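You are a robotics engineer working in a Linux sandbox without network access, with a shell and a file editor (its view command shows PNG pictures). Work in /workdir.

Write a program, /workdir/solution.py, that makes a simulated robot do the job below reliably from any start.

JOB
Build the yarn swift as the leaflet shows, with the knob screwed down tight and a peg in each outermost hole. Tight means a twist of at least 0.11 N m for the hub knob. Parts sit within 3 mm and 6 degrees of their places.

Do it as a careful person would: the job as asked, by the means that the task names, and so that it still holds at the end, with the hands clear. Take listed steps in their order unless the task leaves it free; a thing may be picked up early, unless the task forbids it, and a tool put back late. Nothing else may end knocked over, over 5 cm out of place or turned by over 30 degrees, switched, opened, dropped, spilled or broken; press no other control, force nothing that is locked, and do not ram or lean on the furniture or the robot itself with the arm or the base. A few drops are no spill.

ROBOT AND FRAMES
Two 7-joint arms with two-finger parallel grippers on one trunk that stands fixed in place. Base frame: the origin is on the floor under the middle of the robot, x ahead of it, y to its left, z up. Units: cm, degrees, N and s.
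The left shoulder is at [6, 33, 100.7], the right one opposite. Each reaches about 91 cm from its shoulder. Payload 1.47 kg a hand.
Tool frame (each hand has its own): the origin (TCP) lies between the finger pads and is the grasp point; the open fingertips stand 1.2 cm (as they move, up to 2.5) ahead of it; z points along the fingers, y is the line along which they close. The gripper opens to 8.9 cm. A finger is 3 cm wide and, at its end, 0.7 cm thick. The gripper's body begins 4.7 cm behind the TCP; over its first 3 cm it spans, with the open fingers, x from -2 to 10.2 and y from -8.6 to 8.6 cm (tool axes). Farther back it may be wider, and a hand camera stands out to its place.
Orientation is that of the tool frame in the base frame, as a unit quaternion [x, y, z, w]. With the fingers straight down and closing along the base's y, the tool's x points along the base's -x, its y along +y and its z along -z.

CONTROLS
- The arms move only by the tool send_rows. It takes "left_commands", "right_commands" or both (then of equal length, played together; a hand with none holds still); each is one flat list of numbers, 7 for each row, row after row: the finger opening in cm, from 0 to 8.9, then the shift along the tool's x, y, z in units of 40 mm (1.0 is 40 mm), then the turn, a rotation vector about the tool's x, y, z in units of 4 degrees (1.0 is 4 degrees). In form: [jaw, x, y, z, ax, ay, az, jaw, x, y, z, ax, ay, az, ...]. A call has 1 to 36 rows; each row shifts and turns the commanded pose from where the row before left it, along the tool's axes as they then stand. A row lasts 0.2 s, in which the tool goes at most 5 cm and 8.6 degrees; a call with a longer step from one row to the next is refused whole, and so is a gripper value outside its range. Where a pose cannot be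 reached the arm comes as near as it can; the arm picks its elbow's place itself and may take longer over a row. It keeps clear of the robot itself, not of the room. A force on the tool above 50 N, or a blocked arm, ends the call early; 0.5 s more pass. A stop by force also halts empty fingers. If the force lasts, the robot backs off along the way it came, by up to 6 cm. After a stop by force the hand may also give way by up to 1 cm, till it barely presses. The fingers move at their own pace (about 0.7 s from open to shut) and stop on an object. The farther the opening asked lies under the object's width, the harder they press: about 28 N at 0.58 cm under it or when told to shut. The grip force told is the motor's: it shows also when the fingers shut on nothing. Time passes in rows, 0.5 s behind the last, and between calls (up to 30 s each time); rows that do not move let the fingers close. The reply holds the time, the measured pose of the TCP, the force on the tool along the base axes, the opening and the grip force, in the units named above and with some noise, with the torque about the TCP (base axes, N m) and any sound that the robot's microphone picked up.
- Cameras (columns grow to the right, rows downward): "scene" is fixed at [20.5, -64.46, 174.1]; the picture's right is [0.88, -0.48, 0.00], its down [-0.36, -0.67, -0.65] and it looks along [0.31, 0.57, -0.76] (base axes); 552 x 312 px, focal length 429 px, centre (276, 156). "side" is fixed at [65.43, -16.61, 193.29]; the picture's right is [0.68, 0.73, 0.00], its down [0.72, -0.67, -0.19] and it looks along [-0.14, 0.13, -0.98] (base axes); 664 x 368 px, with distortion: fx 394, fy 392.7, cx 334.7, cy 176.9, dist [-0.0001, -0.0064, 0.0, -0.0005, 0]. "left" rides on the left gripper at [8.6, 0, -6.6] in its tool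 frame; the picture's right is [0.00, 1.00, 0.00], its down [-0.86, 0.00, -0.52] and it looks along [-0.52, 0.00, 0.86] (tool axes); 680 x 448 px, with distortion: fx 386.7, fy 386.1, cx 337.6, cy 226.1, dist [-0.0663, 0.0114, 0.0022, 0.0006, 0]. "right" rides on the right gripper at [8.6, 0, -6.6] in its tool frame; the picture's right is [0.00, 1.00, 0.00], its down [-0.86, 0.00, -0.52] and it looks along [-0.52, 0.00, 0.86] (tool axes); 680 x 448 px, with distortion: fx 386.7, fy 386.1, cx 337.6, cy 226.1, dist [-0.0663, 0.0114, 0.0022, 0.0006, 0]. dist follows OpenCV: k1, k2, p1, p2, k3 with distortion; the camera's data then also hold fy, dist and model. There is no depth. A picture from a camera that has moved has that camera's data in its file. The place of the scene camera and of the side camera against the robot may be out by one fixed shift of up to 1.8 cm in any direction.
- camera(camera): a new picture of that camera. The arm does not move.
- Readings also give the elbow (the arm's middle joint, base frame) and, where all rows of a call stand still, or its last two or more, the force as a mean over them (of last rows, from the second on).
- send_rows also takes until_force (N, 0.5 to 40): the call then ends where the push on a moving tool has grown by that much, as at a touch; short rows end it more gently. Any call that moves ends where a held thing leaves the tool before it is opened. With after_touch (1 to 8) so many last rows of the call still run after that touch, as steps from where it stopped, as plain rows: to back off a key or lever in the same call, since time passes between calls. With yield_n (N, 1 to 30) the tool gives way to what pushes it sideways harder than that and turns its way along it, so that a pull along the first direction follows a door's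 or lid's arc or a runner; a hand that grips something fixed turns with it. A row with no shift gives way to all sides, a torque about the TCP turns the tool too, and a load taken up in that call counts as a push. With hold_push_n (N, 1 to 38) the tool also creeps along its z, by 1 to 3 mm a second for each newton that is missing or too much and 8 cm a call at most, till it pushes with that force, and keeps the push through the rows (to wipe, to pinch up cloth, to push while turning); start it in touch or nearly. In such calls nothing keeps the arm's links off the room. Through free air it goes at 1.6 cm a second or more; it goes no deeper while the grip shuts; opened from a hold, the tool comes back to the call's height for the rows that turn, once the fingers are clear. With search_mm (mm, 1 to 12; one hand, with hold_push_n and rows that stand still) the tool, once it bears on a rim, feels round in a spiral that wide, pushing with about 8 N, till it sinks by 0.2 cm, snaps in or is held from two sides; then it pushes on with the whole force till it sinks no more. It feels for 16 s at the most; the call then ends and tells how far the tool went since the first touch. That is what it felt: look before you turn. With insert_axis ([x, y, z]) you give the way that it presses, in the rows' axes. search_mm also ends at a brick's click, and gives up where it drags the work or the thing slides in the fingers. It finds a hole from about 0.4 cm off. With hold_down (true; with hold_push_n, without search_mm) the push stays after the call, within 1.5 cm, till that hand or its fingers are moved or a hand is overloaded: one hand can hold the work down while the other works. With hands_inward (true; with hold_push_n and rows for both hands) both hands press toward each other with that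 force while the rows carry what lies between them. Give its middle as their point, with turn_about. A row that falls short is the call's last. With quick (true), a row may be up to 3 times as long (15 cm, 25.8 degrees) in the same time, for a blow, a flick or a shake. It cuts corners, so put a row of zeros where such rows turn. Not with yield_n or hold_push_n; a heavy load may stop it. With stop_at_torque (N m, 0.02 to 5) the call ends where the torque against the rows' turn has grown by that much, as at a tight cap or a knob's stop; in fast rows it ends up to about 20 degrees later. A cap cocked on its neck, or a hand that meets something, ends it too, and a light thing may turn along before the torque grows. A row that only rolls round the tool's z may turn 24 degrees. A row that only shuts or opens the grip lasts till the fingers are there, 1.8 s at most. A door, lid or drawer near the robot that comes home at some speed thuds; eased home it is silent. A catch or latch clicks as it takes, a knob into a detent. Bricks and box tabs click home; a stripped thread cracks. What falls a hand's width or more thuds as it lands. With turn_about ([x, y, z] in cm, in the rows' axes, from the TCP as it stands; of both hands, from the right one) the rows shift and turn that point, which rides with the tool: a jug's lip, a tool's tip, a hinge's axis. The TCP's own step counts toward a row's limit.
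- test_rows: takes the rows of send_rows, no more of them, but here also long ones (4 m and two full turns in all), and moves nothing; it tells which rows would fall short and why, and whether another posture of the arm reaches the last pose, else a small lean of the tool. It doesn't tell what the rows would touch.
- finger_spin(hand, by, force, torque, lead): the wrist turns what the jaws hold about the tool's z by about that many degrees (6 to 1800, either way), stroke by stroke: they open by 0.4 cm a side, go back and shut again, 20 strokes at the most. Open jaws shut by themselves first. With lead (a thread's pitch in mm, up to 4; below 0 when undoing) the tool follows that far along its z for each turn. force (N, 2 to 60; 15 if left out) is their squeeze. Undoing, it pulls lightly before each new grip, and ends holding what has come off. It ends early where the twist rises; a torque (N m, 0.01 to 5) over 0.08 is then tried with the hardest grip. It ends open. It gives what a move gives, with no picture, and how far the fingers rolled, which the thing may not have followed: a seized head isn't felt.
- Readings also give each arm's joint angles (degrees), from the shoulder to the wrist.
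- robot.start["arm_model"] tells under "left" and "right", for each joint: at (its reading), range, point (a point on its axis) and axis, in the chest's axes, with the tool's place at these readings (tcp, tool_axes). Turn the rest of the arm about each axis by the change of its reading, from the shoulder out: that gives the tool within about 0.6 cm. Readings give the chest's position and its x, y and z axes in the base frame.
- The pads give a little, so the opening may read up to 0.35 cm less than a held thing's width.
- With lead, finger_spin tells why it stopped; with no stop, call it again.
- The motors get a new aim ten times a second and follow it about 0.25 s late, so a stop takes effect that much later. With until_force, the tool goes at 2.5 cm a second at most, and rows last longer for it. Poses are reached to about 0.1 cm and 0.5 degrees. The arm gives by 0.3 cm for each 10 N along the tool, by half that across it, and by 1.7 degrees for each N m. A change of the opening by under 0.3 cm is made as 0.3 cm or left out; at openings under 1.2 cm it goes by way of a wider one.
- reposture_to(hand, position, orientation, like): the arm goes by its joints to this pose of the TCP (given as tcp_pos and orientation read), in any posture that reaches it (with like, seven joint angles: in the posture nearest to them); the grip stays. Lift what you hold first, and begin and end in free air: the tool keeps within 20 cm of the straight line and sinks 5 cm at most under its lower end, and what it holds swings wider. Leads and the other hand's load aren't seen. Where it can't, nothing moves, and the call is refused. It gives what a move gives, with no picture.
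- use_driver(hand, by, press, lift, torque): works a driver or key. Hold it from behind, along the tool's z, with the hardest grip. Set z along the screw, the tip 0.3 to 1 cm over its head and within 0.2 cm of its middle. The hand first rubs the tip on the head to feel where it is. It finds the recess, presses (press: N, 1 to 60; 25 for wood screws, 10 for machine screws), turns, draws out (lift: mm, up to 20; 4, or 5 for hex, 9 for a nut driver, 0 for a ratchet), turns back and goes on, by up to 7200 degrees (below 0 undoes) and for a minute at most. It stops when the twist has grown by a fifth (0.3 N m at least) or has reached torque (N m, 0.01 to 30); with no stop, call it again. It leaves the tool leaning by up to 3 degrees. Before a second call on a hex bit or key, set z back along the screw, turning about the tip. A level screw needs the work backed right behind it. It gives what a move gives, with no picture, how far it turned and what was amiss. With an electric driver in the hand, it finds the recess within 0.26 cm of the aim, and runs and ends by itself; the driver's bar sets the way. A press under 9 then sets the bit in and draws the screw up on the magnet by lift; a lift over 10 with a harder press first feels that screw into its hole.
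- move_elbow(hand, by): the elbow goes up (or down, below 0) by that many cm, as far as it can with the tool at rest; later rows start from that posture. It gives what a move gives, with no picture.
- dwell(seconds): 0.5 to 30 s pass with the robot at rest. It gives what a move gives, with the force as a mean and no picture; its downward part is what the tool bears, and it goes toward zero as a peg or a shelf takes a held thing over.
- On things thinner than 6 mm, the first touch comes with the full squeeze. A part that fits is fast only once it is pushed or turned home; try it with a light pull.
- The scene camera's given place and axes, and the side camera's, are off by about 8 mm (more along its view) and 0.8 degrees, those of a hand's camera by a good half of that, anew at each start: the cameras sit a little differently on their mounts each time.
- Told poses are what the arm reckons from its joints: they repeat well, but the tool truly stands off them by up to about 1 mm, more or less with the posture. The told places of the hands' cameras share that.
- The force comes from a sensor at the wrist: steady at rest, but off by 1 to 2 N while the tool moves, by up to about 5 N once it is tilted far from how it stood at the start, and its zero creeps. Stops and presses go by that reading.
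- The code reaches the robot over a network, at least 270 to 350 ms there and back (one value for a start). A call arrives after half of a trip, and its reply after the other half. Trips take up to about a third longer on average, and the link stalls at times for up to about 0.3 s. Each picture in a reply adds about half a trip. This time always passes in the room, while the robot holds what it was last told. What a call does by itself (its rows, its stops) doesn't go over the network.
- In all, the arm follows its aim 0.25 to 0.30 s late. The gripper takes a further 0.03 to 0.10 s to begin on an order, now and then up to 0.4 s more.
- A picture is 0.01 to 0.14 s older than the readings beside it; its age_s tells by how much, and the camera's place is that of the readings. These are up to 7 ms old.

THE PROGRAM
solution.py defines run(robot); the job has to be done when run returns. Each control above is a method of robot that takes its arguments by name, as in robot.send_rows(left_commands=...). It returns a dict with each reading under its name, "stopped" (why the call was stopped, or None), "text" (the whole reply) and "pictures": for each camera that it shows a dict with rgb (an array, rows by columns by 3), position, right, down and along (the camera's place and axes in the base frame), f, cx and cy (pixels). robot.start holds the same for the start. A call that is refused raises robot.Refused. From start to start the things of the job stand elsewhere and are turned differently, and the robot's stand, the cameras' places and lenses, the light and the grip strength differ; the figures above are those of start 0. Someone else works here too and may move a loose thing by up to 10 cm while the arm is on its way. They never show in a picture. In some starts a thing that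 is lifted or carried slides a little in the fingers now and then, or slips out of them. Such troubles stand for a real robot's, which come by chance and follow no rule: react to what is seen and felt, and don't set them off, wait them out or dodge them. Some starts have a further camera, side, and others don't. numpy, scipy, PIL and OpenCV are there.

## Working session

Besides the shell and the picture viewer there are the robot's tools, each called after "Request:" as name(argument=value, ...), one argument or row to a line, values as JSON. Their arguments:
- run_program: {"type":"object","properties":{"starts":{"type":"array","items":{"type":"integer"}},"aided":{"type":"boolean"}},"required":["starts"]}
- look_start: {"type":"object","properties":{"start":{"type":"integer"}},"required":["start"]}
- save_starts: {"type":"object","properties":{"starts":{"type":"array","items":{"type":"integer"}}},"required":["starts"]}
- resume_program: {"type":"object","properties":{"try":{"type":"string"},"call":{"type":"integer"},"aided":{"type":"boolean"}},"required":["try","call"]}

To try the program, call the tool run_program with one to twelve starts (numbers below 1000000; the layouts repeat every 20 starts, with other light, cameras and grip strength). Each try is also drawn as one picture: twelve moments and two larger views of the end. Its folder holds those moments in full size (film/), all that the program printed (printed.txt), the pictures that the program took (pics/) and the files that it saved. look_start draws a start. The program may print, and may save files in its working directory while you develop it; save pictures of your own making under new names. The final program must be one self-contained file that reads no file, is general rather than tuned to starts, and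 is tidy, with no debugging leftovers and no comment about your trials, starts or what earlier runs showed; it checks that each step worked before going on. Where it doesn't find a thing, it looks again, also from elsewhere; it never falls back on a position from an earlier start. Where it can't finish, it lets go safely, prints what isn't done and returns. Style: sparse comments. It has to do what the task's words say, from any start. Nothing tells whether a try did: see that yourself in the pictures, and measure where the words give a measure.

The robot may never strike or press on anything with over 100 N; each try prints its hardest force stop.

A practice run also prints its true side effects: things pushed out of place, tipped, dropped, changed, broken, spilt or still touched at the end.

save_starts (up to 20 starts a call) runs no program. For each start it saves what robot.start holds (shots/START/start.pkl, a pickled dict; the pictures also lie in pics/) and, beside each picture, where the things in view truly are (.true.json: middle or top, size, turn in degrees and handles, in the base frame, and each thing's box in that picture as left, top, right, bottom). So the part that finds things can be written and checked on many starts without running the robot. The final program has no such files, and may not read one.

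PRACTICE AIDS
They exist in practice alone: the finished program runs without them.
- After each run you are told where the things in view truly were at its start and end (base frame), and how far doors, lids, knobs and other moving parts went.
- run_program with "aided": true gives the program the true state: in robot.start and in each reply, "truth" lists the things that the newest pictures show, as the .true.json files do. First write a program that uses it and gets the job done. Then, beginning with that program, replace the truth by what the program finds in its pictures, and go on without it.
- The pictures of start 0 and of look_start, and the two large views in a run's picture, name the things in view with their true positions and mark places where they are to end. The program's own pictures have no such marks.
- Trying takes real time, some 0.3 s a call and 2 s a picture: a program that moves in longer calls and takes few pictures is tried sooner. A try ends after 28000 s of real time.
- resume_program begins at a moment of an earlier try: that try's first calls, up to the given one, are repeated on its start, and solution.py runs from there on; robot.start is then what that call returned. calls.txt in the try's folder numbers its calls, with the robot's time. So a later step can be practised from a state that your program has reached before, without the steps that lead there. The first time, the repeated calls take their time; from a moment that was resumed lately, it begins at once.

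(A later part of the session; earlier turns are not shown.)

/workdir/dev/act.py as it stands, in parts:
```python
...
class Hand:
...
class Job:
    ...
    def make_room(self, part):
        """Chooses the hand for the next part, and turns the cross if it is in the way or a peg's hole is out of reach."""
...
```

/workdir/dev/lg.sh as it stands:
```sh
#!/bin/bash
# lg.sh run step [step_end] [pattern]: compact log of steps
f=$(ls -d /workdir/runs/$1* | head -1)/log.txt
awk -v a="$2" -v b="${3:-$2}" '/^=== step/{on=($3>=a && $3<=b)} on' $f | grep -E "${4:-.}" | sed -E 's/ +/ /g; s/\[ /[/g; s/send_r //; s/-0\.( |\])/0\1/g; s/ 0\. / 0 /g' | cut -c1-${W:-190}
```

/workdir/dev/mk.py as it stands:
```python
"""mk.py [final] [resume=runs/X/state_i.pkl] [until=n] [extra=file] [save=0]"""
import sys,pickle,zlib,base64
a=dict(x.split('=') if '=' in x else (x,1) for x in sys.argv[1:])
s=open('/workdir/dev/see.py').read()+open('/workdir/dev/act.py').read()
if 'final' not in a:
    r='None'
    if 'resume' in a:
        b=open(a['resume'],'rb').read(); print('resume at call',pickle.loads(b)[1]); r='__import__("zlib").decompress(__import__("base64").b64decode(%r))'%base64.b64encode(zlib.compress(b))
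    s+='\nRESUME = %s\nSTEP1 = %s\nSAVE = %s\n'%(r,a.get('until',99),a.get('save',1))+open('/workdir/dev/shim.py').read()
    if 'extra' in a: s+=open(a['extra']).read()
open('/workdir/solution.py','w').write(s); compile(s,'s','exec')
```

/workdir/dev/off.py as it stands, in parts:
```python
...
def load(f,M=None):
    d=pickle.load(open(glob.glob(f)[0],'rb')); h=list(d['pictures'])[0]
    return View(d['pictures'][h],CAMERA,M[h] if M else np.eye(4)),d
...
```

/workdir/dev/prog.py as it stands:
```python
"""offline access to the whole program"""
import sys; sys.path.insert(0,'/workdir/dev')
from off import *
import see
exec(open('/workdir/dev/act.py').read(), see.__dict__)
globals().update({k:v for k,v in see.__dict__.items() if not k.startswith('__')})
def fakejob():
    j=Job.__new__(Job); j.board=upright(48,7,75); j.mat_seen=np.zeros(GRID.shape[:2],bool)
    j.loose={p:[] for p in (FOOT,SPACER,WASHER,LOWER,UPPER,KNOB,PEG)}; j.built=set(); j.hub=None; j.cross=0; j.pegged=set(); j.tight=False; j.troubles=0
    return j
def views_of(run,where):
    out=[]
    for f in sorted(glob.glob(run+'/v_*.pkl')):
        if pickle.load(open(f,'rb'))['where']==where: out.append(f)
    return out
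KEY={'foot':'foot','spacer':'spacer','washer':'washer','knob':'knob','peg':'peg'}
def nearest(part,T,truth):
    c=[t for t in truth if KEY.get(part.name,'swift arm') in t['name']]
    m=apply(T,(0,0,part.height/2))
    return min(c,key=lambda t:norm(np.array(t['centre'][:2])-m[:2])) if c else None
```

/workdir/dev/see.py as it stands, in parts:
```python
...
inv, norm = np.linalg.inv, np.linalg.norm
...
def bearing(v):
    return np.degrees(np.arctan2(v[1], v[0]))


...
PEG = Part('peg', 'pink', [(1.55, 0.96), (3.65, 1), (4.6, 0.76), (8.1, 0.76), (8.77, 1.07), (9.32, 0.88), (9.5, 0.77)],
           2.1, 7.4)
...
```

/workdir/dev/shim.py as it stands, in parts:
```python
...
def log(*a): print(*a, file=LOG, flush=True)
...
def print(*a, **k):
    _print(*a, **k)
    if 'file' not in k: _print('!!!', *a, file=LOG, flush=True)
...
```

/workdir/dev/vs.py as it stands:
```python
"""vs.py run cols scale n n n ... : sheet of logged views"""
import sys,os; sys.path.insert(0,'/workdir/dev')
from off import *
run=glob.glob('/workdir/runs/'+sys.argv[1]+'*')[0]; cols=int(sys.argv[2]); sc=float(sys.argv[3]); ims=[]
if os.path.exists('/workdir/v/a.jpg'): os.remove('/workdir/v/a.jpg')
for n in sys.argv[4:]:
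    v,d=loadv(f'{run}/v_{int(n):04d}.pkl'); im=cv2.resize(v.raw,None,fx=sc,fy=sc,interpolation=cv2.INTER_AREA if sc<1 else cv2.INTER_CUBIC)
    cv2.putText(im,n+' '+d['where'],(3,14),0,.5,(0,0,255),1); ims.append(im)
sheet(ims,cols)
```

Request:
run_program(
  starts=[1,6,11],
  aided=true,
)

```text
start 1: the program ran to its end; ended at 1306 s after 540 calls; force stops 0; side effects: none; picture: runs/021_start1/film.png
truly, at the start (base frame, cm): swift foot middle [40.1, 9.8, 79.5], turned -134.0 degrees; hub spacer middle [43.8, -20.9, 76.4], turned 132.0 degrees; slip washer middle [35.9, -13.0, 76.3], turned 90.0 degrees; swift arm middle [43.7, 42.0, 76.2], turned -1.0 degrees; swift arm middle [45.8, 53.0, 76.2], turned -180.0 degrees; skein peg middle [45.3, -5.0, 80.1], turned 90.0 degrees; skein peg middle [53.3, -5.0, 80.1], turned 90.0 degrees; skein peg middle [45.4, -13.0, 80.1], turned 90.0 degrees; skein peg middle [53.4, -13.0, 80.1], turned 90.0 degrees; hub knob middle [49.4, 30.9, 76.5], turned -163.0 degrees; swift project board middle [45.3, 20.0, 75.4], turned -90.0 degrees
truly, at the end (base frame, cm): swift foot middle [35.5, 14.4, 79.5], turned -141.0 degrees; hub spacer middle [35.4, 14.5, 79.0], turned 160.0 degrees; slip washer middle [35.5, 14.5, 80.3], turned 86.0 degrees; swift arm middle [35.5, 14.4, 81.4], turned -131.0 degrees; swift arm middle [35.5, 14.4, 81.4], turned 140.0 degrees; skein peg middle [45.6, 26.1, 85.5], turned -104.0 degrees; skein peg middle [23.6, 24.3, 85.5], turned -101.0 degrees; skein peg middle [25.3, 2.6, 85.5], turned 53.0 degrees; skein peg middle [47.3, 4.4, 85.5], turned 42.0 degrees; hub knob middle [35.5, 14.4, 83.7], turned -97.0 degrees
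Trying to put on the spacer: the spacer slipped out of the fingers
Trying to put on the washer: the washer slipped out of the fingers
Trying to put on the washer: the washer slipped out of the fingers
Trying to put on the arm with the notch up: the arm with the notch up slipped out of the fingers
Trying to put on the arm with the notch down: the arm with the notch down slipped out of the fingers
Trying to screw down the knob: the knob slipped out of the fingers
Trying to put in peg 1: the peg slipped out of the fingers
Trying to put in peg 1: the peg slipped out of the fingers
The yarn swift is built.
calls 540 clock 1306 real 1654

start 6: the program ran to its end; ended at 1474 s after 657 calls; force stops 0; side effects: none; picture: runs/021_start6/film.png
truly, at the start (base frame, cm): swift foot middle [52.4, -4.9, 79.5], turned -87.0 degrees; hub spacer middle [50.5, -37.4, 76.4], turned -102.0 degrees; slip washer middle [41.6, -32.3, 76.3], turned 90.0 degrees; swift arm middle [51.7, 25.7, 76.2], turned 180.0 degrees; swift arm middle [51.7, 33.7, 76.2], turned 180.0 degrees; skein peg middle [51.1, -24.3, 80.1], turned 90.0 degrees; skein peg middle [59.1, -24.3, 80.1], turned 90.0 degrees; skein peg middle [51.1, -32.3, 80.1], turned 90.0 degrees; skein peg middle [59.1, -32.3, 80.1], turned 90.0 degrees; hub knob middle [38.8, 9.5, 76.5], turned -130.0 degrees; swift project board middle [51.1, 0.7, 75.4], turned -90.0 degrees
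truly, at the end (base frame, cm): swift foot middle [47.8, -1.5, 79.5], turned -85.0 degrees; hub spacer middle [47.9, -1.5, 79.0], turned -50.0 degrees; slip washer middle [47.8, -1.5, 80.3], turned 151.0 degrees; swift arm middle [47.8, -1.6, 81.4], turned 49.0 degrees; swift arm middle [47.8, -1.6, 81.4], turned -39.0 degrees; skein peg middle [58.0, 10.1, 85.5], turned -20.0 degrees; skein peg middle [59.8, -11.4, 85.5], turned 13.0 degrees; skein peg middle [36.3, 7.3, 86.4], turned -74.0 degrees; skein peg middle [37.7, -13.3, 85.5], turned 9.0 degrees; hub knob middle [47.8, -1.5, 83.7], turned -127.0 degrees
Trying to put on the spacer: the spacer slipped out of the fingers
Trying to put on the washer: the washer slipped out of the fingers
Trying to put on the washer: the fingers did not close on the washer
Trying to put on the washer: the fingers did not close on the washer
Trying to put on the washer: the fingers did not close on the washer
Trying to put on the washer: the fingers did not close on the washer
Trying to put on the arm with the notch up: the arm with the notch up slipped out of the fingers
Trying to put on the arm with the notch up: the arm with the notch up does not go onto the post
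Trying to put on the arm with the notch down: the arm with the notch down slipped out of the fingers
Trying to screw down the knob: the knob slipped out of the fingers
Trying to put in peg 1: the peg slipped out of the fingers
Trying to put in peg 1: the peg slipped out of the fingers
The yarn swift is built.
calls 657 clock 1474 real 1887

start 11: the program ran to its end; ended at 857 s after 386 calls; force stops 0; side effects: none; picture: runs/021_start11/film.png
truly, at the start (base frame, cm): swift foot middle [32.3, 28.9, 79.5], turned 169.0 degrees; hub spacer middle [30.2, -4.1, 76.4], turned 63.0 degrees; slip washer middle [31.7, -18.4, 76.3], turned 90.0 degrees; swift arm middle [41.5, 39.6, 76.2], turned -180.0 degrees; swift arm middle [41.5, 47.6, 76.2], turned -180.0 degrees; skein peg middle [41.2, -10.4, 80.1], turned 90.0 degrees; skein peg middle [49.2, -10.4, 80.1], turned 90.0 degrees; skein peg middle [41.2, -18.4, 80.1], turned 90.0 degrees; skein peg middle [49.2, -18.4, 80.1], turned 90.0 degrees; hub knob middle [47.1, -27.5, 76.5], turned 61.0 degrees; swift project board middle [41.1, 14.6, 75.4], turned -90.0 degrees; yarn swift leaflet middle [74.3, 17.0, 87.3], turned -96.0 degrees
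truly, at the end (base frame, cm): swift foot middle [33.9, 11.9, 79.5], turned 139.0 degrees; hub spacer middle [33.9, 11.9, 79.0], turned 57.0 degrees; slip washer middle [33.9, 11.9, 80.3], turned 123.0 degrees; swift arm middle [33.9, 12.0, 81.6], turned 134.0 degrees; swift arm middle [35.0, 21.4, 80.8], turned -157.0 degrees; skein peg middle [41.2, -10.4, 80.1], turned 90.0 degrees; skein peg middle [49.2, -10.4, 80.1], turned 90.0 degrees; skein peg middle [41.2, -18.4, 80.1], turned 90.0 degrees; skein peg middle [49.2, -18.4, 80.1], turned 90.0 degrees; hub knob middle [47.1, -27.5, 76.5], turned 61.0 degrees
Trying to put on the spacer: the spacer slipped out of the fingers
Trying to put on the washer: the washer slipped out of the fingers
Trying to put on the arm with the notch up: the arm with the notch up slipped out of the fingers
Trying to put on the arm with the notch down: the arm with the notch down slipped out of the fingers
Trying to put on the arm with the notch down: the arm with the notch down is not where it was
Trying to put on the arm with the notch down: the arm with the notch down is not where it was
Trying to put on the arm with the notch down: the arm with the notch down slipped out of the fingers
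Trying to put on the arm with the notch down: the arm with the notch down is not where it was
Trying to put on the arm with the notch down: the arm with the notch down is not where it was
Trying to put on the arm with the notch down: the arm with the notch down is not where it was
Not done: put on the arm with the notch down, screw down the knob, put in peg 1, put in peg 2, put in peg 3, put in peg 4
calls 386 clock 856 real 861
```

```bash
cd /workdir; grep -n '=== step' runs/021_start6/log.txt; W=175 bash dev/lg.sh 021_start6 6 9 '!!!|FORCED|SWING|overview hub|===|    peg' | head -50
```

```text
1:=== step 0 stand the foot at call 0
102:=== step 1 put on the spacer at call 65
193:=== step 2 put on the washer at call 120
450:=== step 3 put on the arm with the notch up at call 264
632:=== step 4 put on the arm with the notch down at call 356
729:=== step 5 screw down the knob at call 404
830:=== step 6 put in peg 1 at call 462
1008:=== step 7 put in peg 2 at call 546
1074:=== step 8 put in peg 3 at call 573
1131:=== step 9 put in peg 4 at call 607
=== step 6 put in peg 1 at call 462
 overview hub [47.78 -1.79 75.3 ] hd 0.0 tilt 0.0 cross 75.8 set()
 FORCED DROP at row 6 of 13
!!! SOUND ['heard: thud']
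!!! Trying to put in peg 1: the peg slipped out of the fingers
 overview hub [47.81 -1.8 75.29] hd 0.0 tilt 0.0 cross -14.2 set()
 overview hub [47.81 -1.82 75.29] hd 0.0 tilt 0.0 cross 75.3 set()
 peg ['[59.07 -24.55 74.83] hd -0.0 tilt 0.0', '[51.23 -32.31 75.69] hd 0.0 tilt 0.0', '[59.08 -32.35 75.59] hd 0.0 tilt 0.0', '[46.86 -21.93 75.84] hd -176.6 tilt 86.0']
 overview hub [47.8 -1.77 75.28] hd 0.0 tilt 0.0 cross -14.7 set()
 FORCED DROP at row 5 of 13
!!! Trying to put in peg 1: the peg slipped out of the fingers
 overview hub [47.91 -1.58 75.32] hd 0.0 tilt 0.0 cross -104.7 set()
 overview hub [47.91 -1.6 75.32] hd 0.0 tilt 0.0 cross -194.7 set()
 peg ['[51.14 -32.65 75.28] hd -0.0 tilt 0.0', '[59. -32.61 75.21] hd -0.0 tilt 0.0', '[54.89 -21.56 75.63] hd 89.9 tilt 89.7', '[47.35 -21.92 76.03] hd 2.9 tilt 88.7']
 overview hub [47.79 -1.8 75.29] hd 0.0 tilt 0.0 cross -284.7 set()
 overview hub [47.8 -1.8 75.29] hd 0.0 tilt 0.0 cross -375.0 {3}
=== step 7 put in peg 2 at call 546
 overview hub [47.82 -1.78 75.29] hd 0.0 tilt 0.0 cross 75.1 {2, 3}
=== step 8 put in peg 3 at call 573
 overview hub [47.89 -1.59 75.33] hd 0.0 tilt 0.0 cross -14.3 {0, 1, 3}
=== step 9 put in peg 4 at call 607
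 SWING -120
 overview hub [47.88 -1.58 75.32] hd 0.0 tilt 0.0 cross -131.3 {0, 1, 3}
 overview hub [47.92 -1.6 75.32] hd 0.0 tilt 0.0 cross -220.9 {0, 1, 2, 3}
!!! The yarn swift is built.
!!! calls 657 clock 1474 real 1887
```

View /workdir/runs/021_start6/film.png

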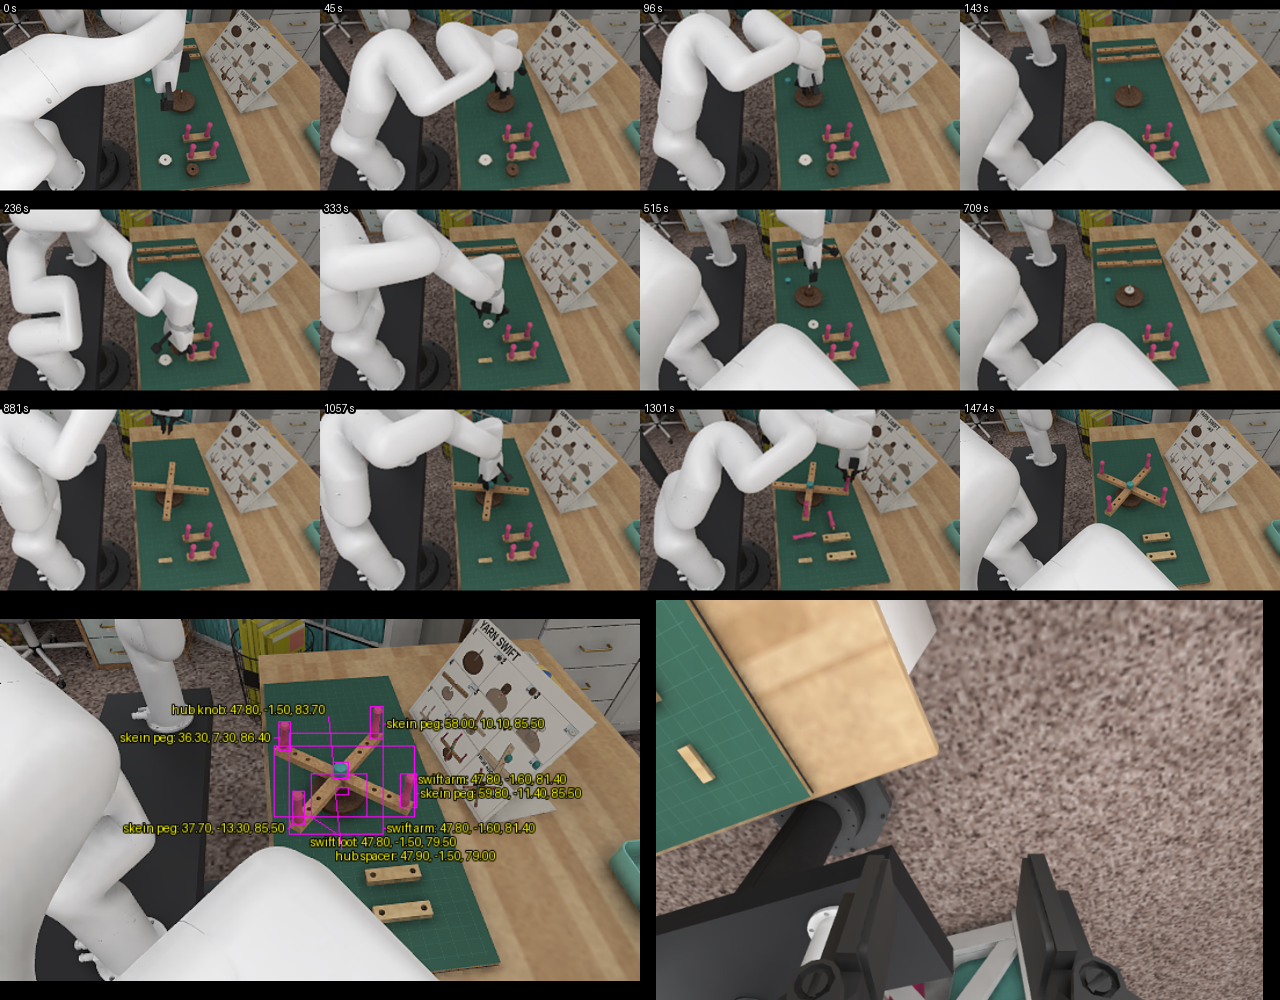

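```bash
cd /workdir && W=185 bash dev/lg.sh 021_start6 8 9 'align|in_hand|see_arm|HELD|STOP|fit_peg|===' | sed -E 's/ j \[[^]]*\]//; s/ yaw [-0-9.]+//' | awk '/=== step 9/{c=0} {print}' | tail -62 | cut -c1-170
```

```text
=== step 8 put in peg 3 at call 573
 HELD peg [0 0.04 5.19] tilt 2
 in_hand peg [38.17 -0.07 107.4 ] hd -70.0 tilt 1.5 d [0.05 0.05 0.02] [-0.02 -0.2 0 ] sc 222 su 0.55 h 0 true [38.1, 0.1] z 107.3 tilt 2
 in_hand peg [38.17 -0.12 107.45] hd -70.0 tilt 1.5 d [0.1 0.04 0.07] [-0.18 -0.01 0 ] sc 224 su 0.55 h 0 true [38.1, 0.1] z 107.3 tilt 2
#599 look l in align [51.74 13.12 94.07] hd -15.0 tilt 0.2
 HELD peg [-0.02 0.01 5.17] tilt 0
 in_hand peg [51.81 13.1 84.17] hd -15.0 tilt 0.2 d [-0.01 -0.01 0 ] [-0.04 -0.14 0 ] sc 234 su 0.58 h 0 true [51.7, 13.1] z 84.1 tilt 0
 in_hand peg [51.8 13.13 84.06] hd -15.0 tilt 0.9 d [-0.03 0.01 -0.12] [0.19 -0.83 0 ] sc 246 su 0.61 h 0 true [51.7, 13.1] z 84.1 tilt 0
 see_arm he hub [47.86 -1.46 80.53] hd 75.3 tilt 0.1 d [0.32 0.05 0.04] [0.09 0.06 0.21] sc 658 su 0.44 h 3 true [47.8, -1.5] z 80.4 tilt 0
#601 look l in align [51.74 13.54 93.09] hd -15.0 tilt 0.6
 HELD peg [-0.07 0.07 5.19] tilt 0
 in_hand peg [51.75 13.57 83.19] hd -15.0 tilt 0.2 d [0.02 0 0 ] [-0.11 -0.08 0 ] sc 250 su 0.62 h 0 true [51.6, 13.5] z 83.2 tilt 0
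 in_hand peg [51.75 13.56 83.11] hd -15.0 tilt 0.4 d [0.02 -0.01 -0.08] [-0.07 -0.78 0 ] sc 251 su 0.62 h 0 true [51.6, 13.5] z 83.2 tilt 0
 see_arm he hub [47.82 -1.43 80.53] hd 75.2 tilt 0.4 d [0.34 0.09 0.04] [0.38 0.1 -0.11] sc 674 su 0.43 h 3 true [47.8, -1.5] z 80.4 tilt 0
#603 look l in fit_peg [51.72 13.51 90.77] hd -15.0 tilt 0.6
 HELD peg [-0.06 0.03 5.17] tilt 0
 in_hand peg [51.72 13.53 80.86] hd -15.0 tilt 0.2 d [-0.01 -0.01 -0.01] [-0.01 -0.01 0 ] sc 249 su 0.61 h 0 true [51.6, 13.5] z 80.8 tilt 0
 in_hand peg [51.71 13.54 80.78] hd -15.0 tilt 0.4 d [-0.02 -0.01 -0.09] [0.03 -0.65 0 ] sc 254 su 0.63 h 0 true [51.6, 13.5] z 80.8 tilt 0
 see_arm he hub [47.86 -1.43 80.55] hd 75.7 tilt 0.3 d [0.35 0.06 0.06] [0.1 0.25 0.49] sc 691 su 0.41 h 2 true [47.8, -1.5] z 80.4 tilt 0
=== step 9 put in peg 4 at call 607
 HELD peg [-0.1 0.03 5.08] tilt 0
 in_hand peg [38.05 0.09 107.55] hd -69.8 tilt 0.4 d [0.06 0.11 -0.03] [0.2 0.12 0 ] sc 210 su 0.52 h 0 true [37.9, 0.2] z 107.5 tilt 0
 in_hand peg [38.36 -0.46 107.88] hd -69.8 tilt 1.5 d [0.68 0.21 0.3 ] [0.92 -0.88 0 ] sc 164 su 0.39 h 0 true [37.9, 0.2] z 107.5 tilt 0
#640 look l in align [58.08 10.09 94.17] hd -41.4 tilt 0.3
 HELD peg [-0.14 -0.05 5.17] tilt 0
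 in_hand peg [58.1 10.15 84.33] hd -41.4 tilt 0.0 d [-0.05 -0.01 0 ] [0.04 -0.06 0 ] sc 277 su 0.68 h 0 true [58.0, 10.2] z 84.3 tilt 0
 in_hand peg [58.09 10.14 84.27] hd -41.4 tilt 0.6 d [-0.06 -0.02 -0.07] [-0.02 -0.67 0 ] sc 280 su 0.69 h 0 true [58.0, 10.2] z 84.3 tilt 0
 see_arm he hub [47.9 -1.52 80.55] hd 48.9 tilt 0.1 d [0.06 0.03 0.03] [0.06 -0.04 0.26] sc 652 su 0.44 h 3 true [47.8, -1.6] z 80.4 tilt 0
#642 look l in align [58.09 10.08 93.06] hd -41.0 tilt 0.5
 HELD peg [-0.19 -0.03 5.16] tilt 1
 in_hand peg [58.18 10.14 83.21] hd -41.0 tilt 0.5 d [-0.01 0 -0.01] [0.01 -0.02 0 ] sc 271 su 0.67 h 0 true [58.0, 10.2] z 83.2 tilt 1
 in_hand peg [58.18 10.14 83.19] hd -41.0 tilt 0.7 d [-0.01 0 -0.03] [0 -0.24 0 ] sc 273 su 0.67 h 0 true [58.0, 10.2] z 83.2 tilt 1
 see_arm he hub [47.88 -1.52 80.55] hd 48.9 tilt 0.0 d [0.05 0.04 0.03] [0.01 -0.01 -0.05] sc 637 su 0.43 h 2 true [47.8, -1.6] z 80.4 tilt 0
#644 look l in align [58.02 10.11 92.94] hd -41.4 tilt 0.3
 HELD peg [-0.17 -0.02 5.14] tilt 0
 in_hand peg [58.03 10.17 83.09] hd -41.4 tilt 0.0 d [-0.01 0 -0.01] [0.09 -0.04 0 ] sc 267 su 0.66 h 0 true [57.9, 10.2] z 83.1 tilt 0
 in_hand peg [58.03 10.18 83.03] hd -41.4 tilt 0.6 d [-0.01 0.01 -0.07] [0.14 -0.54 0 ] sc 272 su 0.67 h 0 true [57.9, 10.2] z 83.1 tilt 0
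 see_arm he hub [47.9 -1.53 80.54] hd 48.9 tilt 0.2 d [0.05 0.03 0.02] [0.12 0.14 0.02] sc 659 su 0.42 h 3 true [47.8, -1.6] z 80.4 tilt 0
#646 look l in align [58.16 10.1 93.03] hd -41.5 tilt 0.3
 HELD peg [-0.2 0 5.13] tilt 0
 in_hand peg [58.17 10.16 83.18] hd -41.5 tilt 0.0 d [0.01 0.01 0 ] [0.03 -0.04 0 ] sc 277 su 0.68 h 0 true [58.0, 10.2] z 83.1 tilt 0
 in_hand peg [58.18 10.15 83.16] hd -41.5 tilt 0.3 d [0.02 0.01 -0.02] [0. -0.29 0 ] sc 277 su 0.68 h 0 true [58.0, 10.2] z 83.1 tilt 0
 see_arm he hub [47.89 -1.51 80.56] hd 48.9 tilt 0.1 d [0.06 0.04 0.04] [0.07 -0.01 0.01] sc 635 su 0.43 h 2 true [47.8, -1.6] z 80.4 tilt 0
#648 look l in align [58.04 10.08 92.93] hd -41.4 tilt 0.3
 HELD peg [-0.19 -0.03 5.13] tilt 0
 in_hand peg [58.06 10.15 83.07] hd -41.4 tilt 0.0 d [0. 0 0] [0.01 -0.05 0 ] sc 273 su 0.67 h 0 true [57.9, 10.2] z 83.0 tilt 0
 in_hand peg [58.06 10.13 83.04] hd -41.4 tilt 0.4 d [0.02 -0.01 -0.03] [-0.12 -0.39 0 ] sc 278 su 0.68 h 0 true [57.9, 10.2] z 83.0 tilt 0
 see_arm he hub [47.86 -1.52 80.55] hd 48.9 tilt 0.3 d [0.03 0.06 0.03] [0.3 0.12 0.01] sc 671 su 0.43 h 3 true [47.8, -1.6] z 80.4 tilt 0
#650 look l in fit_peg [58.05 10.06 90.82] hd -41.4 tilt 0.3
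 HELD peg [-0.15 0.04 5.12] tilt 0
 in_hand peg [58.04 10.15 80.95] hd -41.4 tilt 0.0 d [-0.04 0 -0.02] [-0.03 0.1 0 ] sc 284 su 0.70 h 0 true [57.9, 10.1] z 80.9 tilt 0
 in_hand peg [58.03 10.16 80.94] hd -41.4 tilt 0.0 d [-0.06 0 -0.03] [-0.05 0.1 0 ] sc 284 su 0.70 h 0 true [57.9, 10.1] z 80.9 tilt 0
 see_arm he hub [47.88 -1.5 80.55] hd 49.1 tilt 0.1 d [0.06 0.05 0.03] [0.1 0 0.15] sc 681 su 0.41 h 2 true [47.8, -1.6] z 80.4 tilt 0
```

```bash
cd /workdir && cat > /tmp/t22.py <<'EOF'
import sys; sys.path.insert(0,'/workdir/dev')
from prog import *
run=sys.argv[1]; last=None
for f in sorted(glob.glob(f'/workdir/runs/{run}/v_*.pkl')):
    n=int(f[-8:-4])
    if n<int(sys.argv[2]): continue
    d=pickle.load(open(f,'rb')); hub=d['hub'][:2,3]
    P=[(round(norm(np.array(t['centre'][:2])-hub),1),round(bearing(np.array(t['centre'][:2])-hub)),t['centre'][2],t['tilt']) for t in d['truth'] if 'peg' in t['name'] and 84<t['centre'][2]<87]
    print(n,d['where'],d['side'][0],[tuple(float(x) for x in p) for p in P])
EOF
python /tmp/t22.py 021_start6 536 | grep -v '\[\]' | cut -c1-170
```

```text
542 fit_peg r [(15.2, -105.0, 85.5, 0.0)]
546 overview r [(15.2, -105.0, 85.5, 0.0)]
548 hover r [(15.2, -105.0, 85.5, 0.0)]
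550 hover r [(15.2, -105.0, 85.5, 0.0)]
555 pick r [(15.2, -105.0, 85.5, 0.0)]
557 align r [(15.2, -105.0, 85.5, 0.0)]
559 align r [(15.2, -105.0, 85.5, 0.0)]
561 align r [(15.2, -105.0, 85.5, 0.0)]
563 align r [(15.2, -105.0, 85.5, 0.0)]
565 align r [(15.2, -105.0, 85.5, 0.0)]
567 align r [(15.2, -105.0, 85.5, 0.0)]
569 fit_peg r [(15.2, -105.0, 85.5, 0.0), (15.5, -13.0, 85.6, 0.0)]
573 overview r [(15.2, -105.0, 85.5, 0.0), (15.5, -13.0, 85.5, 0.0)]
575 hover r [(15.2, -105.0, 85.5, 0.0), (15.5, -13.0, 85.5, 0.0)]
577 hover r [(15.2, -105.0, 85.5, 0.0), (15.5, -13.0, 85.5, 0.0)]
585 hover l [(15.2, -105.0, 85.5, 0.0), (15.5, -13.0, 85.5, 0.0)]
587 hover l [(15.2, -105.0, 85.5, 0.0), (15.5, -13.0, 85.5, 0.0)]
597 pick l [(15.2, -105.0, 85.5, 0.0), (15.5, -13.0, 85.5, 0.0)]
599 align l [(15.2, -105.0, 85.5, 0.0), (15.5, -13.0, 85.5, 0.0)]
601 align l [(15.2, -105.0, 85.5, 0.0), (15.5, -13.0, 85.5, 0.0)]
603 fit_peg l [(15.7, 76.0, 85.6, 0.0), (15.2, -105.0, 85.5, 0.0), (15.5, -13.0, 85.5, 0.0)]
607 overview l [(15.7, 76.0, 85.5, 0.0), (15.2, -105.0, 85.5, 0.0), (15.5, -13.0, 85.5, 0.0)]
613 overview l [(15.4, -39.0, 85.5, 0.0), (14.6, 143.0, 86.4, 14.0), (15.5, -131.0, 85.5, 0.0)]
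616 hover r [(15.4, -39.0, 85.5, 0.0), (14.6, 143.0, 86.4, 14.0), (15.5, -131.0, 85.5, 0.0)]
618 hover r [(15.4, -39.0, 85.5, 0.0), (14.6, 143.0, 86.4, 14.0), (15.5, -131.0, 85.5, 0.0)]
626 hover l [(15.4, -39.0, 85.5, 0.0), (14.6, 143.0, 86.4, 14.0), (15.5, -131.0, 85.5, 0.0)]
628 hover l [(15.4, -39.0, 85.5, 0.0), (14.6, 143.0, 86.4, 14.0), (15.5, -131.0, 85.5, 0.0)]
638 pick l [(15.4, -39.0, 85.5, 0.0), (14.6, 143.0, 86.4, 14.0), (15.5, -131.0, 85.5, 0.0)]
640 align l [(15.4, -39.0, 85.5, 0.0), (14.6, 143.0, 86.4, 14.0), (15.5, -131.0, 85.5, 0.0)]
642 align l [(15.4, -39.0, 85.5, 0.0), (14.6, 143.0, 86.4, 14.0), (15.5, -131.0, 85.5, 0.0)]
644 align l [(15.4, -39.0, 85.5, 0.0), (14.6, 143.0, 86.4, 14.0), (15.5, -131.0, 85.5, 0.0)]
646 align l [(15.4, -39.0, 85.5, 0.0), (14.6, 143.0, 86.4, 14.0), (15.5, -131.0, 85.5, 0.0)]
648 align l [(15.4, -39.0, 85.5, 0.0), (14.6, 143.0, 86.4, 14.0), (15.5, -131.0, 85.5, 0.0)]
650 fit_peg l [(15.4, 49.0, 85.7, 0.0), (15.4, -39.0, 85.5, 0.0), (14.6, 143.0, 86.4, 14.0), (15.5, -131.0, 85.5, 0.0)]
654 overview l [(15.5, 49.0, 85.5, 0.0), (15.4, -39.0, 85.5, 0.0), (14.6, 143.0, 86.4, 14.0), (15.5, -131.0, 85.5, 0.0)]
```

```bash
cd /workdir && grep -E '^ *#(60[5-9]|61[0-3]) ' runs/021_start6/log.txt | sed -E 's/ +/ /g' | cut -c1-200; python dev/vs.py 021_start6 2 0.75 607 613; ls runs/021_start6/film | head -20; grep -n -E '^(60[7-9]|61[0-2])\b' runs/021_start6/calls.txt | cut -c1-200
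```

```text
 #605 1372s send_r l n=5 [51.52, 13.47, 95.74] F [0.0, 0.0, 0.3] open 3.28 j [8, 6, 16, 111, -2, 63, 10] 
 #606 1374s send_r l n=6 [43.87, -0.85, 105.33] F [0.2, 0.4, 0.2] open 8.83 j [14, -15, 30, 127, -13, 40, 39] 
#607 look l in overview [ 43.94 -0.8 105.38] hd -14.3 tilt 31.0
 #608 1377s send_r l n=7 [37.7, 0.92, 86.51] F [0.0, -0.1, 0.5] open 4.16 j [17, 5, 28, 130, -4, 46, 34] 
 #609 1382s send_r l n=16 [37.75, 0.95, 83.55] F [0.2, -0.3, 0.5] open 4.16 j [18, 9, 28, 131, -6, 41, 36] 
 #610 1386s send_r l n=18 [55.14, 5.89, 83.67] F [0.0, 0.0, 0.2] open 4.16 j [0, 30, 33, 104, -21, 52, -92] 
 #611 1388s send_r l n=4 [55.12, 5.91, 87.6] F [0.0, -0.3, 0.3] open 4.16 j [-1, 27, 35, 102, -18, 57, -93] 
 #612 1392s send_r l n=16 [44.88, 0.97, 105.33] F [0.3, -0.1, 0.2] open 8.88 j [0, -20, 36, 130, 23, 37, -19] 
#613 look l in overview [ 44.93 0.96 105.37] hd -41.8 tilt 30.9
00_0s.png
01_45s.png
02_96s.png
03_143s.png
04_236s.png
05_333s.png
06_515s.png
07_709s.png
08_881s.png
09_1057s.png
10_1301s.png
11_1474s.png
607:607 1374.8 s camera
608:608 1377.4 s send_rows
609:609 1381.5 s send_rows
610:610 1386.0 s send_rows
611:611 1387.6 s send_rows
612:612 1391.7 s send_rows
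```

View /workdir/v/a.jpg

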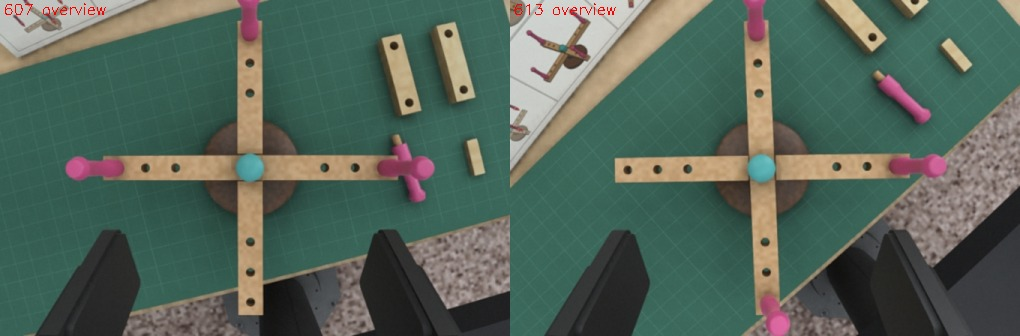

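```bash
cd /workdir && cat > /tmp/x.py <<'EOF'
_send2 = Hand.send
def send(self, rows, **stops):
    r = _send2(self, rows, **stops)
    out = SPY.camera(camera='scene')
    cv2.imwrite(f's_{SPY.n}.png', out['pictures']['scene']['rgb'][:, :, ::-1])
    log('    PEGS', [(t['centre'], t['tilt']) for t in out['truth'] if 'peg' in t['name'] and t['centre'][2] > 84], [(t['yaw'], t['tilt']) for t in out['truth'] if 'arm' in t['name']])
    return r
Hand.send = send
def fit_peg(self):
    self.make_room(PEG); raise SystemError('stop')
Job.fit_peg = fit_peg
EOF
python dev/mk.py resume=runs/021_start6/state_9.pkl extra=/tmp/x.py
```

```text
resume at call 607
```

Request:
resume_program(
  try="021_start6",
  call=607,
  aided=true,
)

```text
start 6: the program ran to its end; ended at 1396 s after 12 calls; force stops 0; side effects: none; picture: runs/022_start6/film.png
truly, at the start (base frame, cm): swift foot middle [52.4, -4.9, 79.5], turned -87.0 degrees; hub spacer middle [50.5, -37.4, 76.4], turned -102.0 degrees; slip washer middle [41.6, -32.3, 76.3], turned 90.0 degrees; swift arm middle [51.7, 25.7, 76.2], turned 180.0 degrees; swift arm middle [51.7, 33.7, 76.2], turned 180.0 degrees; skein peg middle [51.1, -24.3, 80.1], turned 90.0 degrees; skein peg middle [59.1, -24.3, 80.1], turned 90.0 degrees; skein peg middle [51.1, -32.3, 80.1], turned 90.0 degrees; skein peg middle [59.1, -32.3, 80.1], turned 90.0 degrees; hub knob middle [38.8, 9.5, 76.5], turned -130.0 degrees; swift project board middle [51.1, 0.7, 75.4], turned -90.0 degrees
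truly, at the end (base frame, cm): swift foot middle [47.8, -1.5, 79.5], turned -85.0 degrees; hub spacer middle [47.9, -1.5, 79.0], turned -50.0 degrees; slip washer middle [47.8, -1.5, 80.3], turned 152.0 degrees; swift arm middle [47.8, -1.6, 81.4], turned 49.0 degrees; swift arm middle [47.8, -1.6, 81.4], turned -40.0 degrees; skein peg middle [42.6, -22.1, 76.3], turned 96.0 degrees; skein peg middle [59.8, -11.4, 85.5], turned 22.0 degrees; skein peg middle [35.8, 8.3, 85.5], turned -81.0 degrees; skein peg middle [37.7, -13.2, 85.5], turned 8.0 degrees; hub knob middle [47.8, -1.5, 83.7], turned -127.0 degrees; swift project board middle [51.1, 0.7, 75.4], turned -90.0 degrees
SystemError: stop
calls 619 clock 1395 real 38
```

```bash
cd /workdir; grep -E 'PEGS|^  #|SWING' runs/022_start6/log.txt | sed -E 's/ +/ /g' | cut -c1-210; grep -n -i -E 'moved|someone' runs/021_start6/printed.txt runs/021_start6/calls.txt | head
```

```text
 SWING -120
 #609 1379s send_r l n=7 [37.67, 0.9, 86.59] F [0.4, -0.2, 0.4] open 4.16 j [17, 5, 29, 130, -3, 46, 34] 
 PEGS [([51.6, 13.5, 85.5], 0), ([44.0, -16.5, 85.5], 0), ([62.9, -5.3, 85.5], 0)] [(166.0, 0), (76.0, 180)]
 #611 1383s send_r l n=16 [37.73, 0.92, 83.52] F [0.0, -0.1, 0.5] open 4.16 j [18, 9, 28, 131, -6, 41, 36] 
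 PEGS [([51.6, 13.5, 85.5], 0), ([44.0, -16.5, 85.5], 0), ([62.9, -5.3, 85.5], 0)] [(166.0, 0), (76.0, 180)]
 #613 1388s send_r l n=18 [55.14, 5.89, 83.68] F [0.0, 0.0, 0.4] open 4.16 j [0, 30, 33, 104, -21, 52, -92] 
 PEGS [([59.8, -11.4, 85.5], 0), ([35.8, 8.3, 85.5], 0), ([37.7, -13.2, 85.5], 0)] [(49.0, 0), (-40.0, 180)]
 #615 1390s send_r l n=4 [55.15, 5.87, 87.71] F [0.0, -0.2, 0.4] open 4.16 j [-1, 27, 35, 102, -18, 57, -93] 
 PEGS [([59.8, -11.4, 85.5], 0), ([35.8, 8.3, 85.5], 0), ([37.7, -13.2, 85.5], 0)] [(49.0, 0), (-40.0, 180)]
 #617 1395s send_r l n=16 [44.73, 1.05, 105.25] F [0.3, 0.0, 0.2] open 8.88 j [0, -20, 36, 131, 24, 36, -20] 
 PEGS [([59.8, -11.4, 85.5], 0), ([35.8, 8.3, 85.5], 0), ([37.7, -13.2, 85.5], 0)] [(49.0, 0), (-40.0, 180)]
```

```bash
cd /workdir; W=165 bash dev/lg.sh 021_start6 2 2 '!!!|refit|n=1 |n=1[23] .*open 6' | sed -E 's/ j \[[^]]*\]//; s/ yaw [-0-9.]+//' | grep -B3 -E 'n=1 ' | grep -v '^--' | cut -c1-150 | tail -34; for s in 1 11; do W=165 bash dev/lg.sh 021_start$s 2 2 'n=1 |!!!'| sed -E 's/ j \[[^]]*\]//'; done
```

```text
 #133 293s r n=1 [45.82, -10.59, 87.75] F [0.1, 0.3, -0.2] open 1.2 
 refit washer [45.13 -16.34 75.33] hd -0.0 tilt 0.0 d [0.01 0.03 0 ] [-0.01 0 0 ] sc 245 su 0.93 h 0 true [45.1, -16.1] z 75.3 tilt 0
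 refit washer [45.13 -16.34 75.34] hd -0.0 tilt 0.0 d [0. 0 0] [0 0 0] sc 245 su 0.93 h 0 true [45.1, -16.1] z 75.3 tilt 0
 #154 336s r n=12 [45.15, -16.25, 77.8] F [0.1, 0.2, 0.0] open 6.03 
 #155 338s r n=1 [45.17, -16.15, 78.09] F [-1.7, 0.9, 5.6] open 0.0 
 #156 340s r n=1 [45.15, -16.18, 78.09] F [-0.1, 0.4, -0.2] open 5.96 
!!! Trying to put on the washer: the fingers did not close on the washer
 #157 341s r n=1 [45.15, -16.18, 78.1] F [-0.2, 0.6, 0.0] open 7.15 
 refit washer [45.38 -16.37 75.32] hd -0.0 tilt 0.0 d [-0.02 0.02 -0.01] [0 0 0.] sc 248 su 0.94 h 0 true [45.4, -16.2] z 75.3 tilt 0
 refit washer [45.38 -16.36 75.34] hd -0.0 tilt 0.0 d [0. 0.01 0 ] [0. 0 0.] sc 248 su 0.94 h 0 true [45.4, -16.2] z 75.3 tilt 0
 #179 392s r n=12 [45.34, -16.28, 77.86] F [-0.3, 0.3, -0.3] open 6.01 
 #180 394s r n=1 [45.35, -16.2, 78.06] F [-1.6, 1.0, 6.3] open 0.0 
 #181 396s r n=1 [45.39, -16.24, 78.06] F [0.3, 0.4, 0.1] open 5.96 
!!! Trying to put on the washer: the fingers did not close on the washer
 #182 398s r n=1 [45.4, -16.25, 78.07] F [0.2, 0.4, 0.0] open 7.15 
 refit washer [45.21 -16.24 75.34] hd 0.0 tilt 0.0 d [0.12 0.24 0 ] [0 0 0.] sc 209 su 0.94 h 0 true [45.2, -16.0] z 75.3 tilt 0
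 refit washer [45.18 -16.21 75.34] hd 0.0 tilt 0.0 d [-0.02 0.03 0.01] [0 0 0.] sc 247 su 0.94 h 0 true [45.2, -16.0] z 75.3 tilt 0
 refit washer [45.18 -16.22 75.34] hd 0.0 tilt 0.0 d [0 0 0.] [-0.01 0 0. ] sc 247 su 0.94 h 0 true [45.2, -16.0] z 75.3 tilt 0
 #204 443s r n=1 [45.15, -16.04, 78.07] F [-1.4, 1.0, 4.8] open 0.0 
 #205 444s r n=1 [45.16, -16.03, 78.05] F [0.2, 0.3, 0.1] open 5.96 
!!! Trying to put on the washer: the fingers did not close on the washer
 #206 446s r n=1 [45.17, -16.03, 78.07] F [0.0, 0.3, 0.2] open 7.15 
 refit washer [46.28 -16.66 75.33] hd 0.0 tilt 0.0 d [0.12 0.25 0 ] [0. 0 0.] sc 206 su 0.92 h 0 true [46.3, -16.4] z 75.3 tilt 0
 refit washer [46.29 -16.66 75.25] hd 0.0 tilt 0.0 d [0.01 0 -0.08] [0 0 0.] sc 245 su 0.94 h 0 true [46.3, -16.4] z 75.3 tilt 0
 refit washer [46.3 -16.61 75.33] hd 0.0 tilt 0.0 d [0.01 0.05 -0.01] [0.02 -0.01 0 ] sc 235 su 0.90 h 0 true [46.3, -16.4] z 75.3 tilt 0
 #229 498s r n=1 [46.31, -16.5, 78.09] F [-0.9, -0.2, 6.7] open 0.0 
 #230 500s r n=1 [46.29, -16.52, 78.07] F [0.3, 0.4, -0.5] open 5.96 
!!! Trying to put on the washer: the fingers did not close on the washer
 #231 502s r n=1 [46.29, -16.52, 78.07] F [0.2, 0.1, -0.3] open 7.15 
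 refit washer [47.11 -17.05 75.32] hd 0.0 tilt 0.0 d [0.09 0.18 -0.01] [0.01 0 0 ] sc 123 su 0.56 h 0 true [47.1, -16.7] z 75.3 tilt 0
 refit washer [47.15 -17. 75.27] hd 0.0 tilt 0.0 d [0.03 0.05 -0.06] [0 0 0] sc 246 su 0.94 h 0 true [47.1, -16.7] z 75.3 tilt 0
 refit washer [47.17 -16.97 75.33] hd 0.0 tilt 0.0 d [0.03 0.03 -0.01] [0.01 -0.01 0 ] sc 240 su 0.91 h 0 true [47.1, -16.7] z 75.3 tilt 0
 #253 549s r n=1 [47.16, -16.78, 77.83] F [-0.1, 0.4, -0.2] open 4.12 
 #261 565s r n=1 [47.44, -1.58, 82.55] F [0.2, 0.2, 0.1] open 5.36 
 #130 303s l n=1 [36.0, -12.92, 78.28] F [0.2, 0.2, 0.5] open 4.19 
!!! SOUND ['heard: thud']
 #135 311s l n=1 [36.43, -2.03, 87.66] F [0.1, 0.2, 0.1] open 0.0 
!!! Trying to put on the washer: the washer slipped out of the fingers
 #136 313s l n=1 [36.43, -2.03, 87.66] F [-0.2, 0.0, 0.3] open 1.19 
 #159 368s l n=1 [36.44, -8.72, 77.87] F [-0.1, 0.3, 0.4] open 4.12 
!!! ODD STOP stopped in row 16 (left hand): the held thing left the tool; the commanded pose is now the measured one
!!! Trying to put on the washer: the washer slipped out of the fingers
 #168 393s l n=1 [36.24, 14.08, 85.04] F [0.4, 0.3, 0.4] open 3.33 
 #130 293s l n=1 [31.81, -18.4, 78.16] F [0.5, -0.2, 0.1] open 4.2 
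 #135 302s l n=1 [33.17, 0.89, 87.65] F [0.5, -0.4, -0.1] open 0.0 
!!! Trying to put on the washer: the washer slipped out of the fingers
 #136 303s l n=1 [33.17, 0.89, 87.65] F [0.7, -0.5, -0.1] open 1.2 
 #159 359s l n=1 [34.4, -9.8, 77.83] F [0.4, 0.0, 0.1] open 3.88 
 #167 376s l n=1 [33.97, 11.98, 82.69] F [0.1, 0.0, 0.2] open 5.4 
```

```bash
cd /workdir && W=175 bash dev/lg.sh 021_start11 4 4 '!!!|refit|FORCED|notch down|look' | sed -E 's/ j \[[^]]*\]//' | grep -v 'in survey' | cut -c1-175 | head -42
```

```text
=== step 4 put on the arm with the notch down at call 218
#220 look l in hover [38.15 47.68 87.17] hd -0.2 tilt 0.3
 refit h down [41.52 47.62 75.3 ] hd 0.1 tilt 0.0 d [-0.05 0.02 0.09] [0 0.11 0.16] sc 861 su 0.39 h 4 true [41.5, 47.6] z 75.3 yaw -180.0 tilt 180
 refit h down [41.55 47.61 75.34] hd 0.0 tilt 0.0 d [0.02 -0.01 0 ] [0 -0.04 -0.02] sc 861 su 0.39 h 4 true [41.5, 47.6] z 75.3 yaw -180.0 tilt 180
#222 look l in hover [37.91 47.61 87.13] hd 0.3 tilt 0.1
 refit h down [41.53 47.62 75.3 ] hd 0.0 tilt 0.1 d [-0.02 0.01 -0.04] [0. -0.07 -0.01] sc 854 su 0.37 h 4 true [41.5, 47.6] z 75.3 yaw -180.0 tilt 180
 refit h down [41.55 47.62 75.34] hd 0.0 tilt 0.1 d [0.03 0 -0.01] [0 -0.07 0 ] sc 851 su 0.37 h 4 true [41.5, 47.6] z 75.3 yaw -180.0 tilt 180
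#227 look l in pick [37.98 47.63 81.16] hd -0.2 tilt 0.0
 FORCED DROP at row 14 of 20
!!! Trying to put on the arm with the notch down: the arm with the notch down slipped out of the fingers
#235 look l in overview [31.3 15.07 105.21] hd -50.0 tilt 30.8
#237 look l in overview [31.24 14.93 105.31] hd -48.5 tilt 30.9
 arm with the notch down ['[34.5 23.83 73.6 ] hd -162.3 tilt 0.9']
#249 look l in hover [37.89 24.8 86.97] hd -162.3 tilt 1.0
 refit h down [36.31 20.92 73.24] hd -155.9 tilt 3.4 d [-0.85 3.32 -0.35] [0. -2.6 6.4] sc 270 su 0.13 h 2 true [35.2, 21.3] z 75.3 yaw -156.0 tilt 161
!!! Trying to put on the arm with the notch down: the arm with the notch down is not where it was
#254 look r in overview [30.83 9.32 105.05] hd 41.7 tilt 30.8
#256 look r in overview [31.02 9.12 105.29] hd 41.7 tilt 30.8
 arm with the notch down ['[34.46 22.56 74.49] hd -161.1 tilt 2.1']
#269 look l in hover [37.72 23.64 86.97] hd -160.8 tilt 2.3
 refit h down [34.17 20.81 76.66] hd -156.3 tilt 7.6 d [0.76 1.56 2.2 ] [-0.01 -9.7 4.87] sc 357 su 0.10 h 1 true [35.2, 21.3] z 75.3 yaw -156.0 tilt 161
!!! Trying to put on the arm with the notch down: the arm with the notch down is not where it was
#274 look l in overview [31.33 14.79 105.47] hd -48.2 tilt 31.1
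#276 look l in overview [31.29 14.99 105.35] hd -48.8 tilt 30.6
 arm with the notch down ['[34.87 20.99 78.42] hd -155.2 tilt 9.1']
#288 look l in hover [38.38 22.61 89.66] hd -155.2 tilt 9.1
 refit h down [34.79 21.17 80.65] hd -156.3 tilt 16.6 d [0.34 -0.2 2.21] [0. -7.59 -1. ] sc 470 su 0.16 h 3 true [35.2, 21.3] z 75.3 yaw -156.0 tilt 161
#290 look l in hover [38.77 22.89 91.34] hd -156.5 tilt 16.6
 refit h down [34.91 21.23 80.43] hd -156.3 tilt 16.3 d [-0.19 -0.01 -0.17] [0. 0.36 -0.07] sc 693 su 0.35 h 4 true [35.2, 21.3] z 75.3 yaw -156.0 tilt 161
!!! ODD STOP stopped in row 5 (left hand): the held thing left the tool; the commanded pose is now the measured one
!!! Trying to put on the arm with the notch down: the arm with the notch down slipped out of the fingers
#299 look r in overview [30.98 9.31 105.28] hd 41.5 tilt 31.1
#301 look r in overview [30.93 9.1 105.41] hd 44.2 tilt 31.1
 arm with the notch down ['[34.33 23.94 73.57] hd -162.6 tilt 0.7']
#324 look l in hover [37.78 25.01 86.83] hd -162.5 tilt 0.8
 refit h down [35.16 20.56 74.65] hd -155.4 tilt 4.5 d [0.23 3.47 1.07] [0 -3.72 7.15] sc 136 su 0.05 h 1 true [35.0, 21.4] z 75.3 yaw -157.0 tilt 161
!!! Trying to put on the arm with the notch down: the arm with the notch down is not where it was
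#329 look l in overview [31.2 14.67 105.23] hd -46.0 tilt 31.0
#331 look l in overview [31.25 14.88 105.36] hd -46.1 tilt 31.0
 arm with the notch down ['[34.29 23.87 73.6 ] hd -162.4 tilt 1.3']
#343 look l in hover [37.8 24.82 86.94] hd -162.6 tilt 1.2
 refit h down [35.09 20.85 74.57] hd -156.7 tilt 4.5 d [0.17 3.13 0.96] [0. -3.27 5.72] sc 239 su 0.09 h 2 true [35.0, 21.4] z 75.3 yaw -157.0 tilt 161
```

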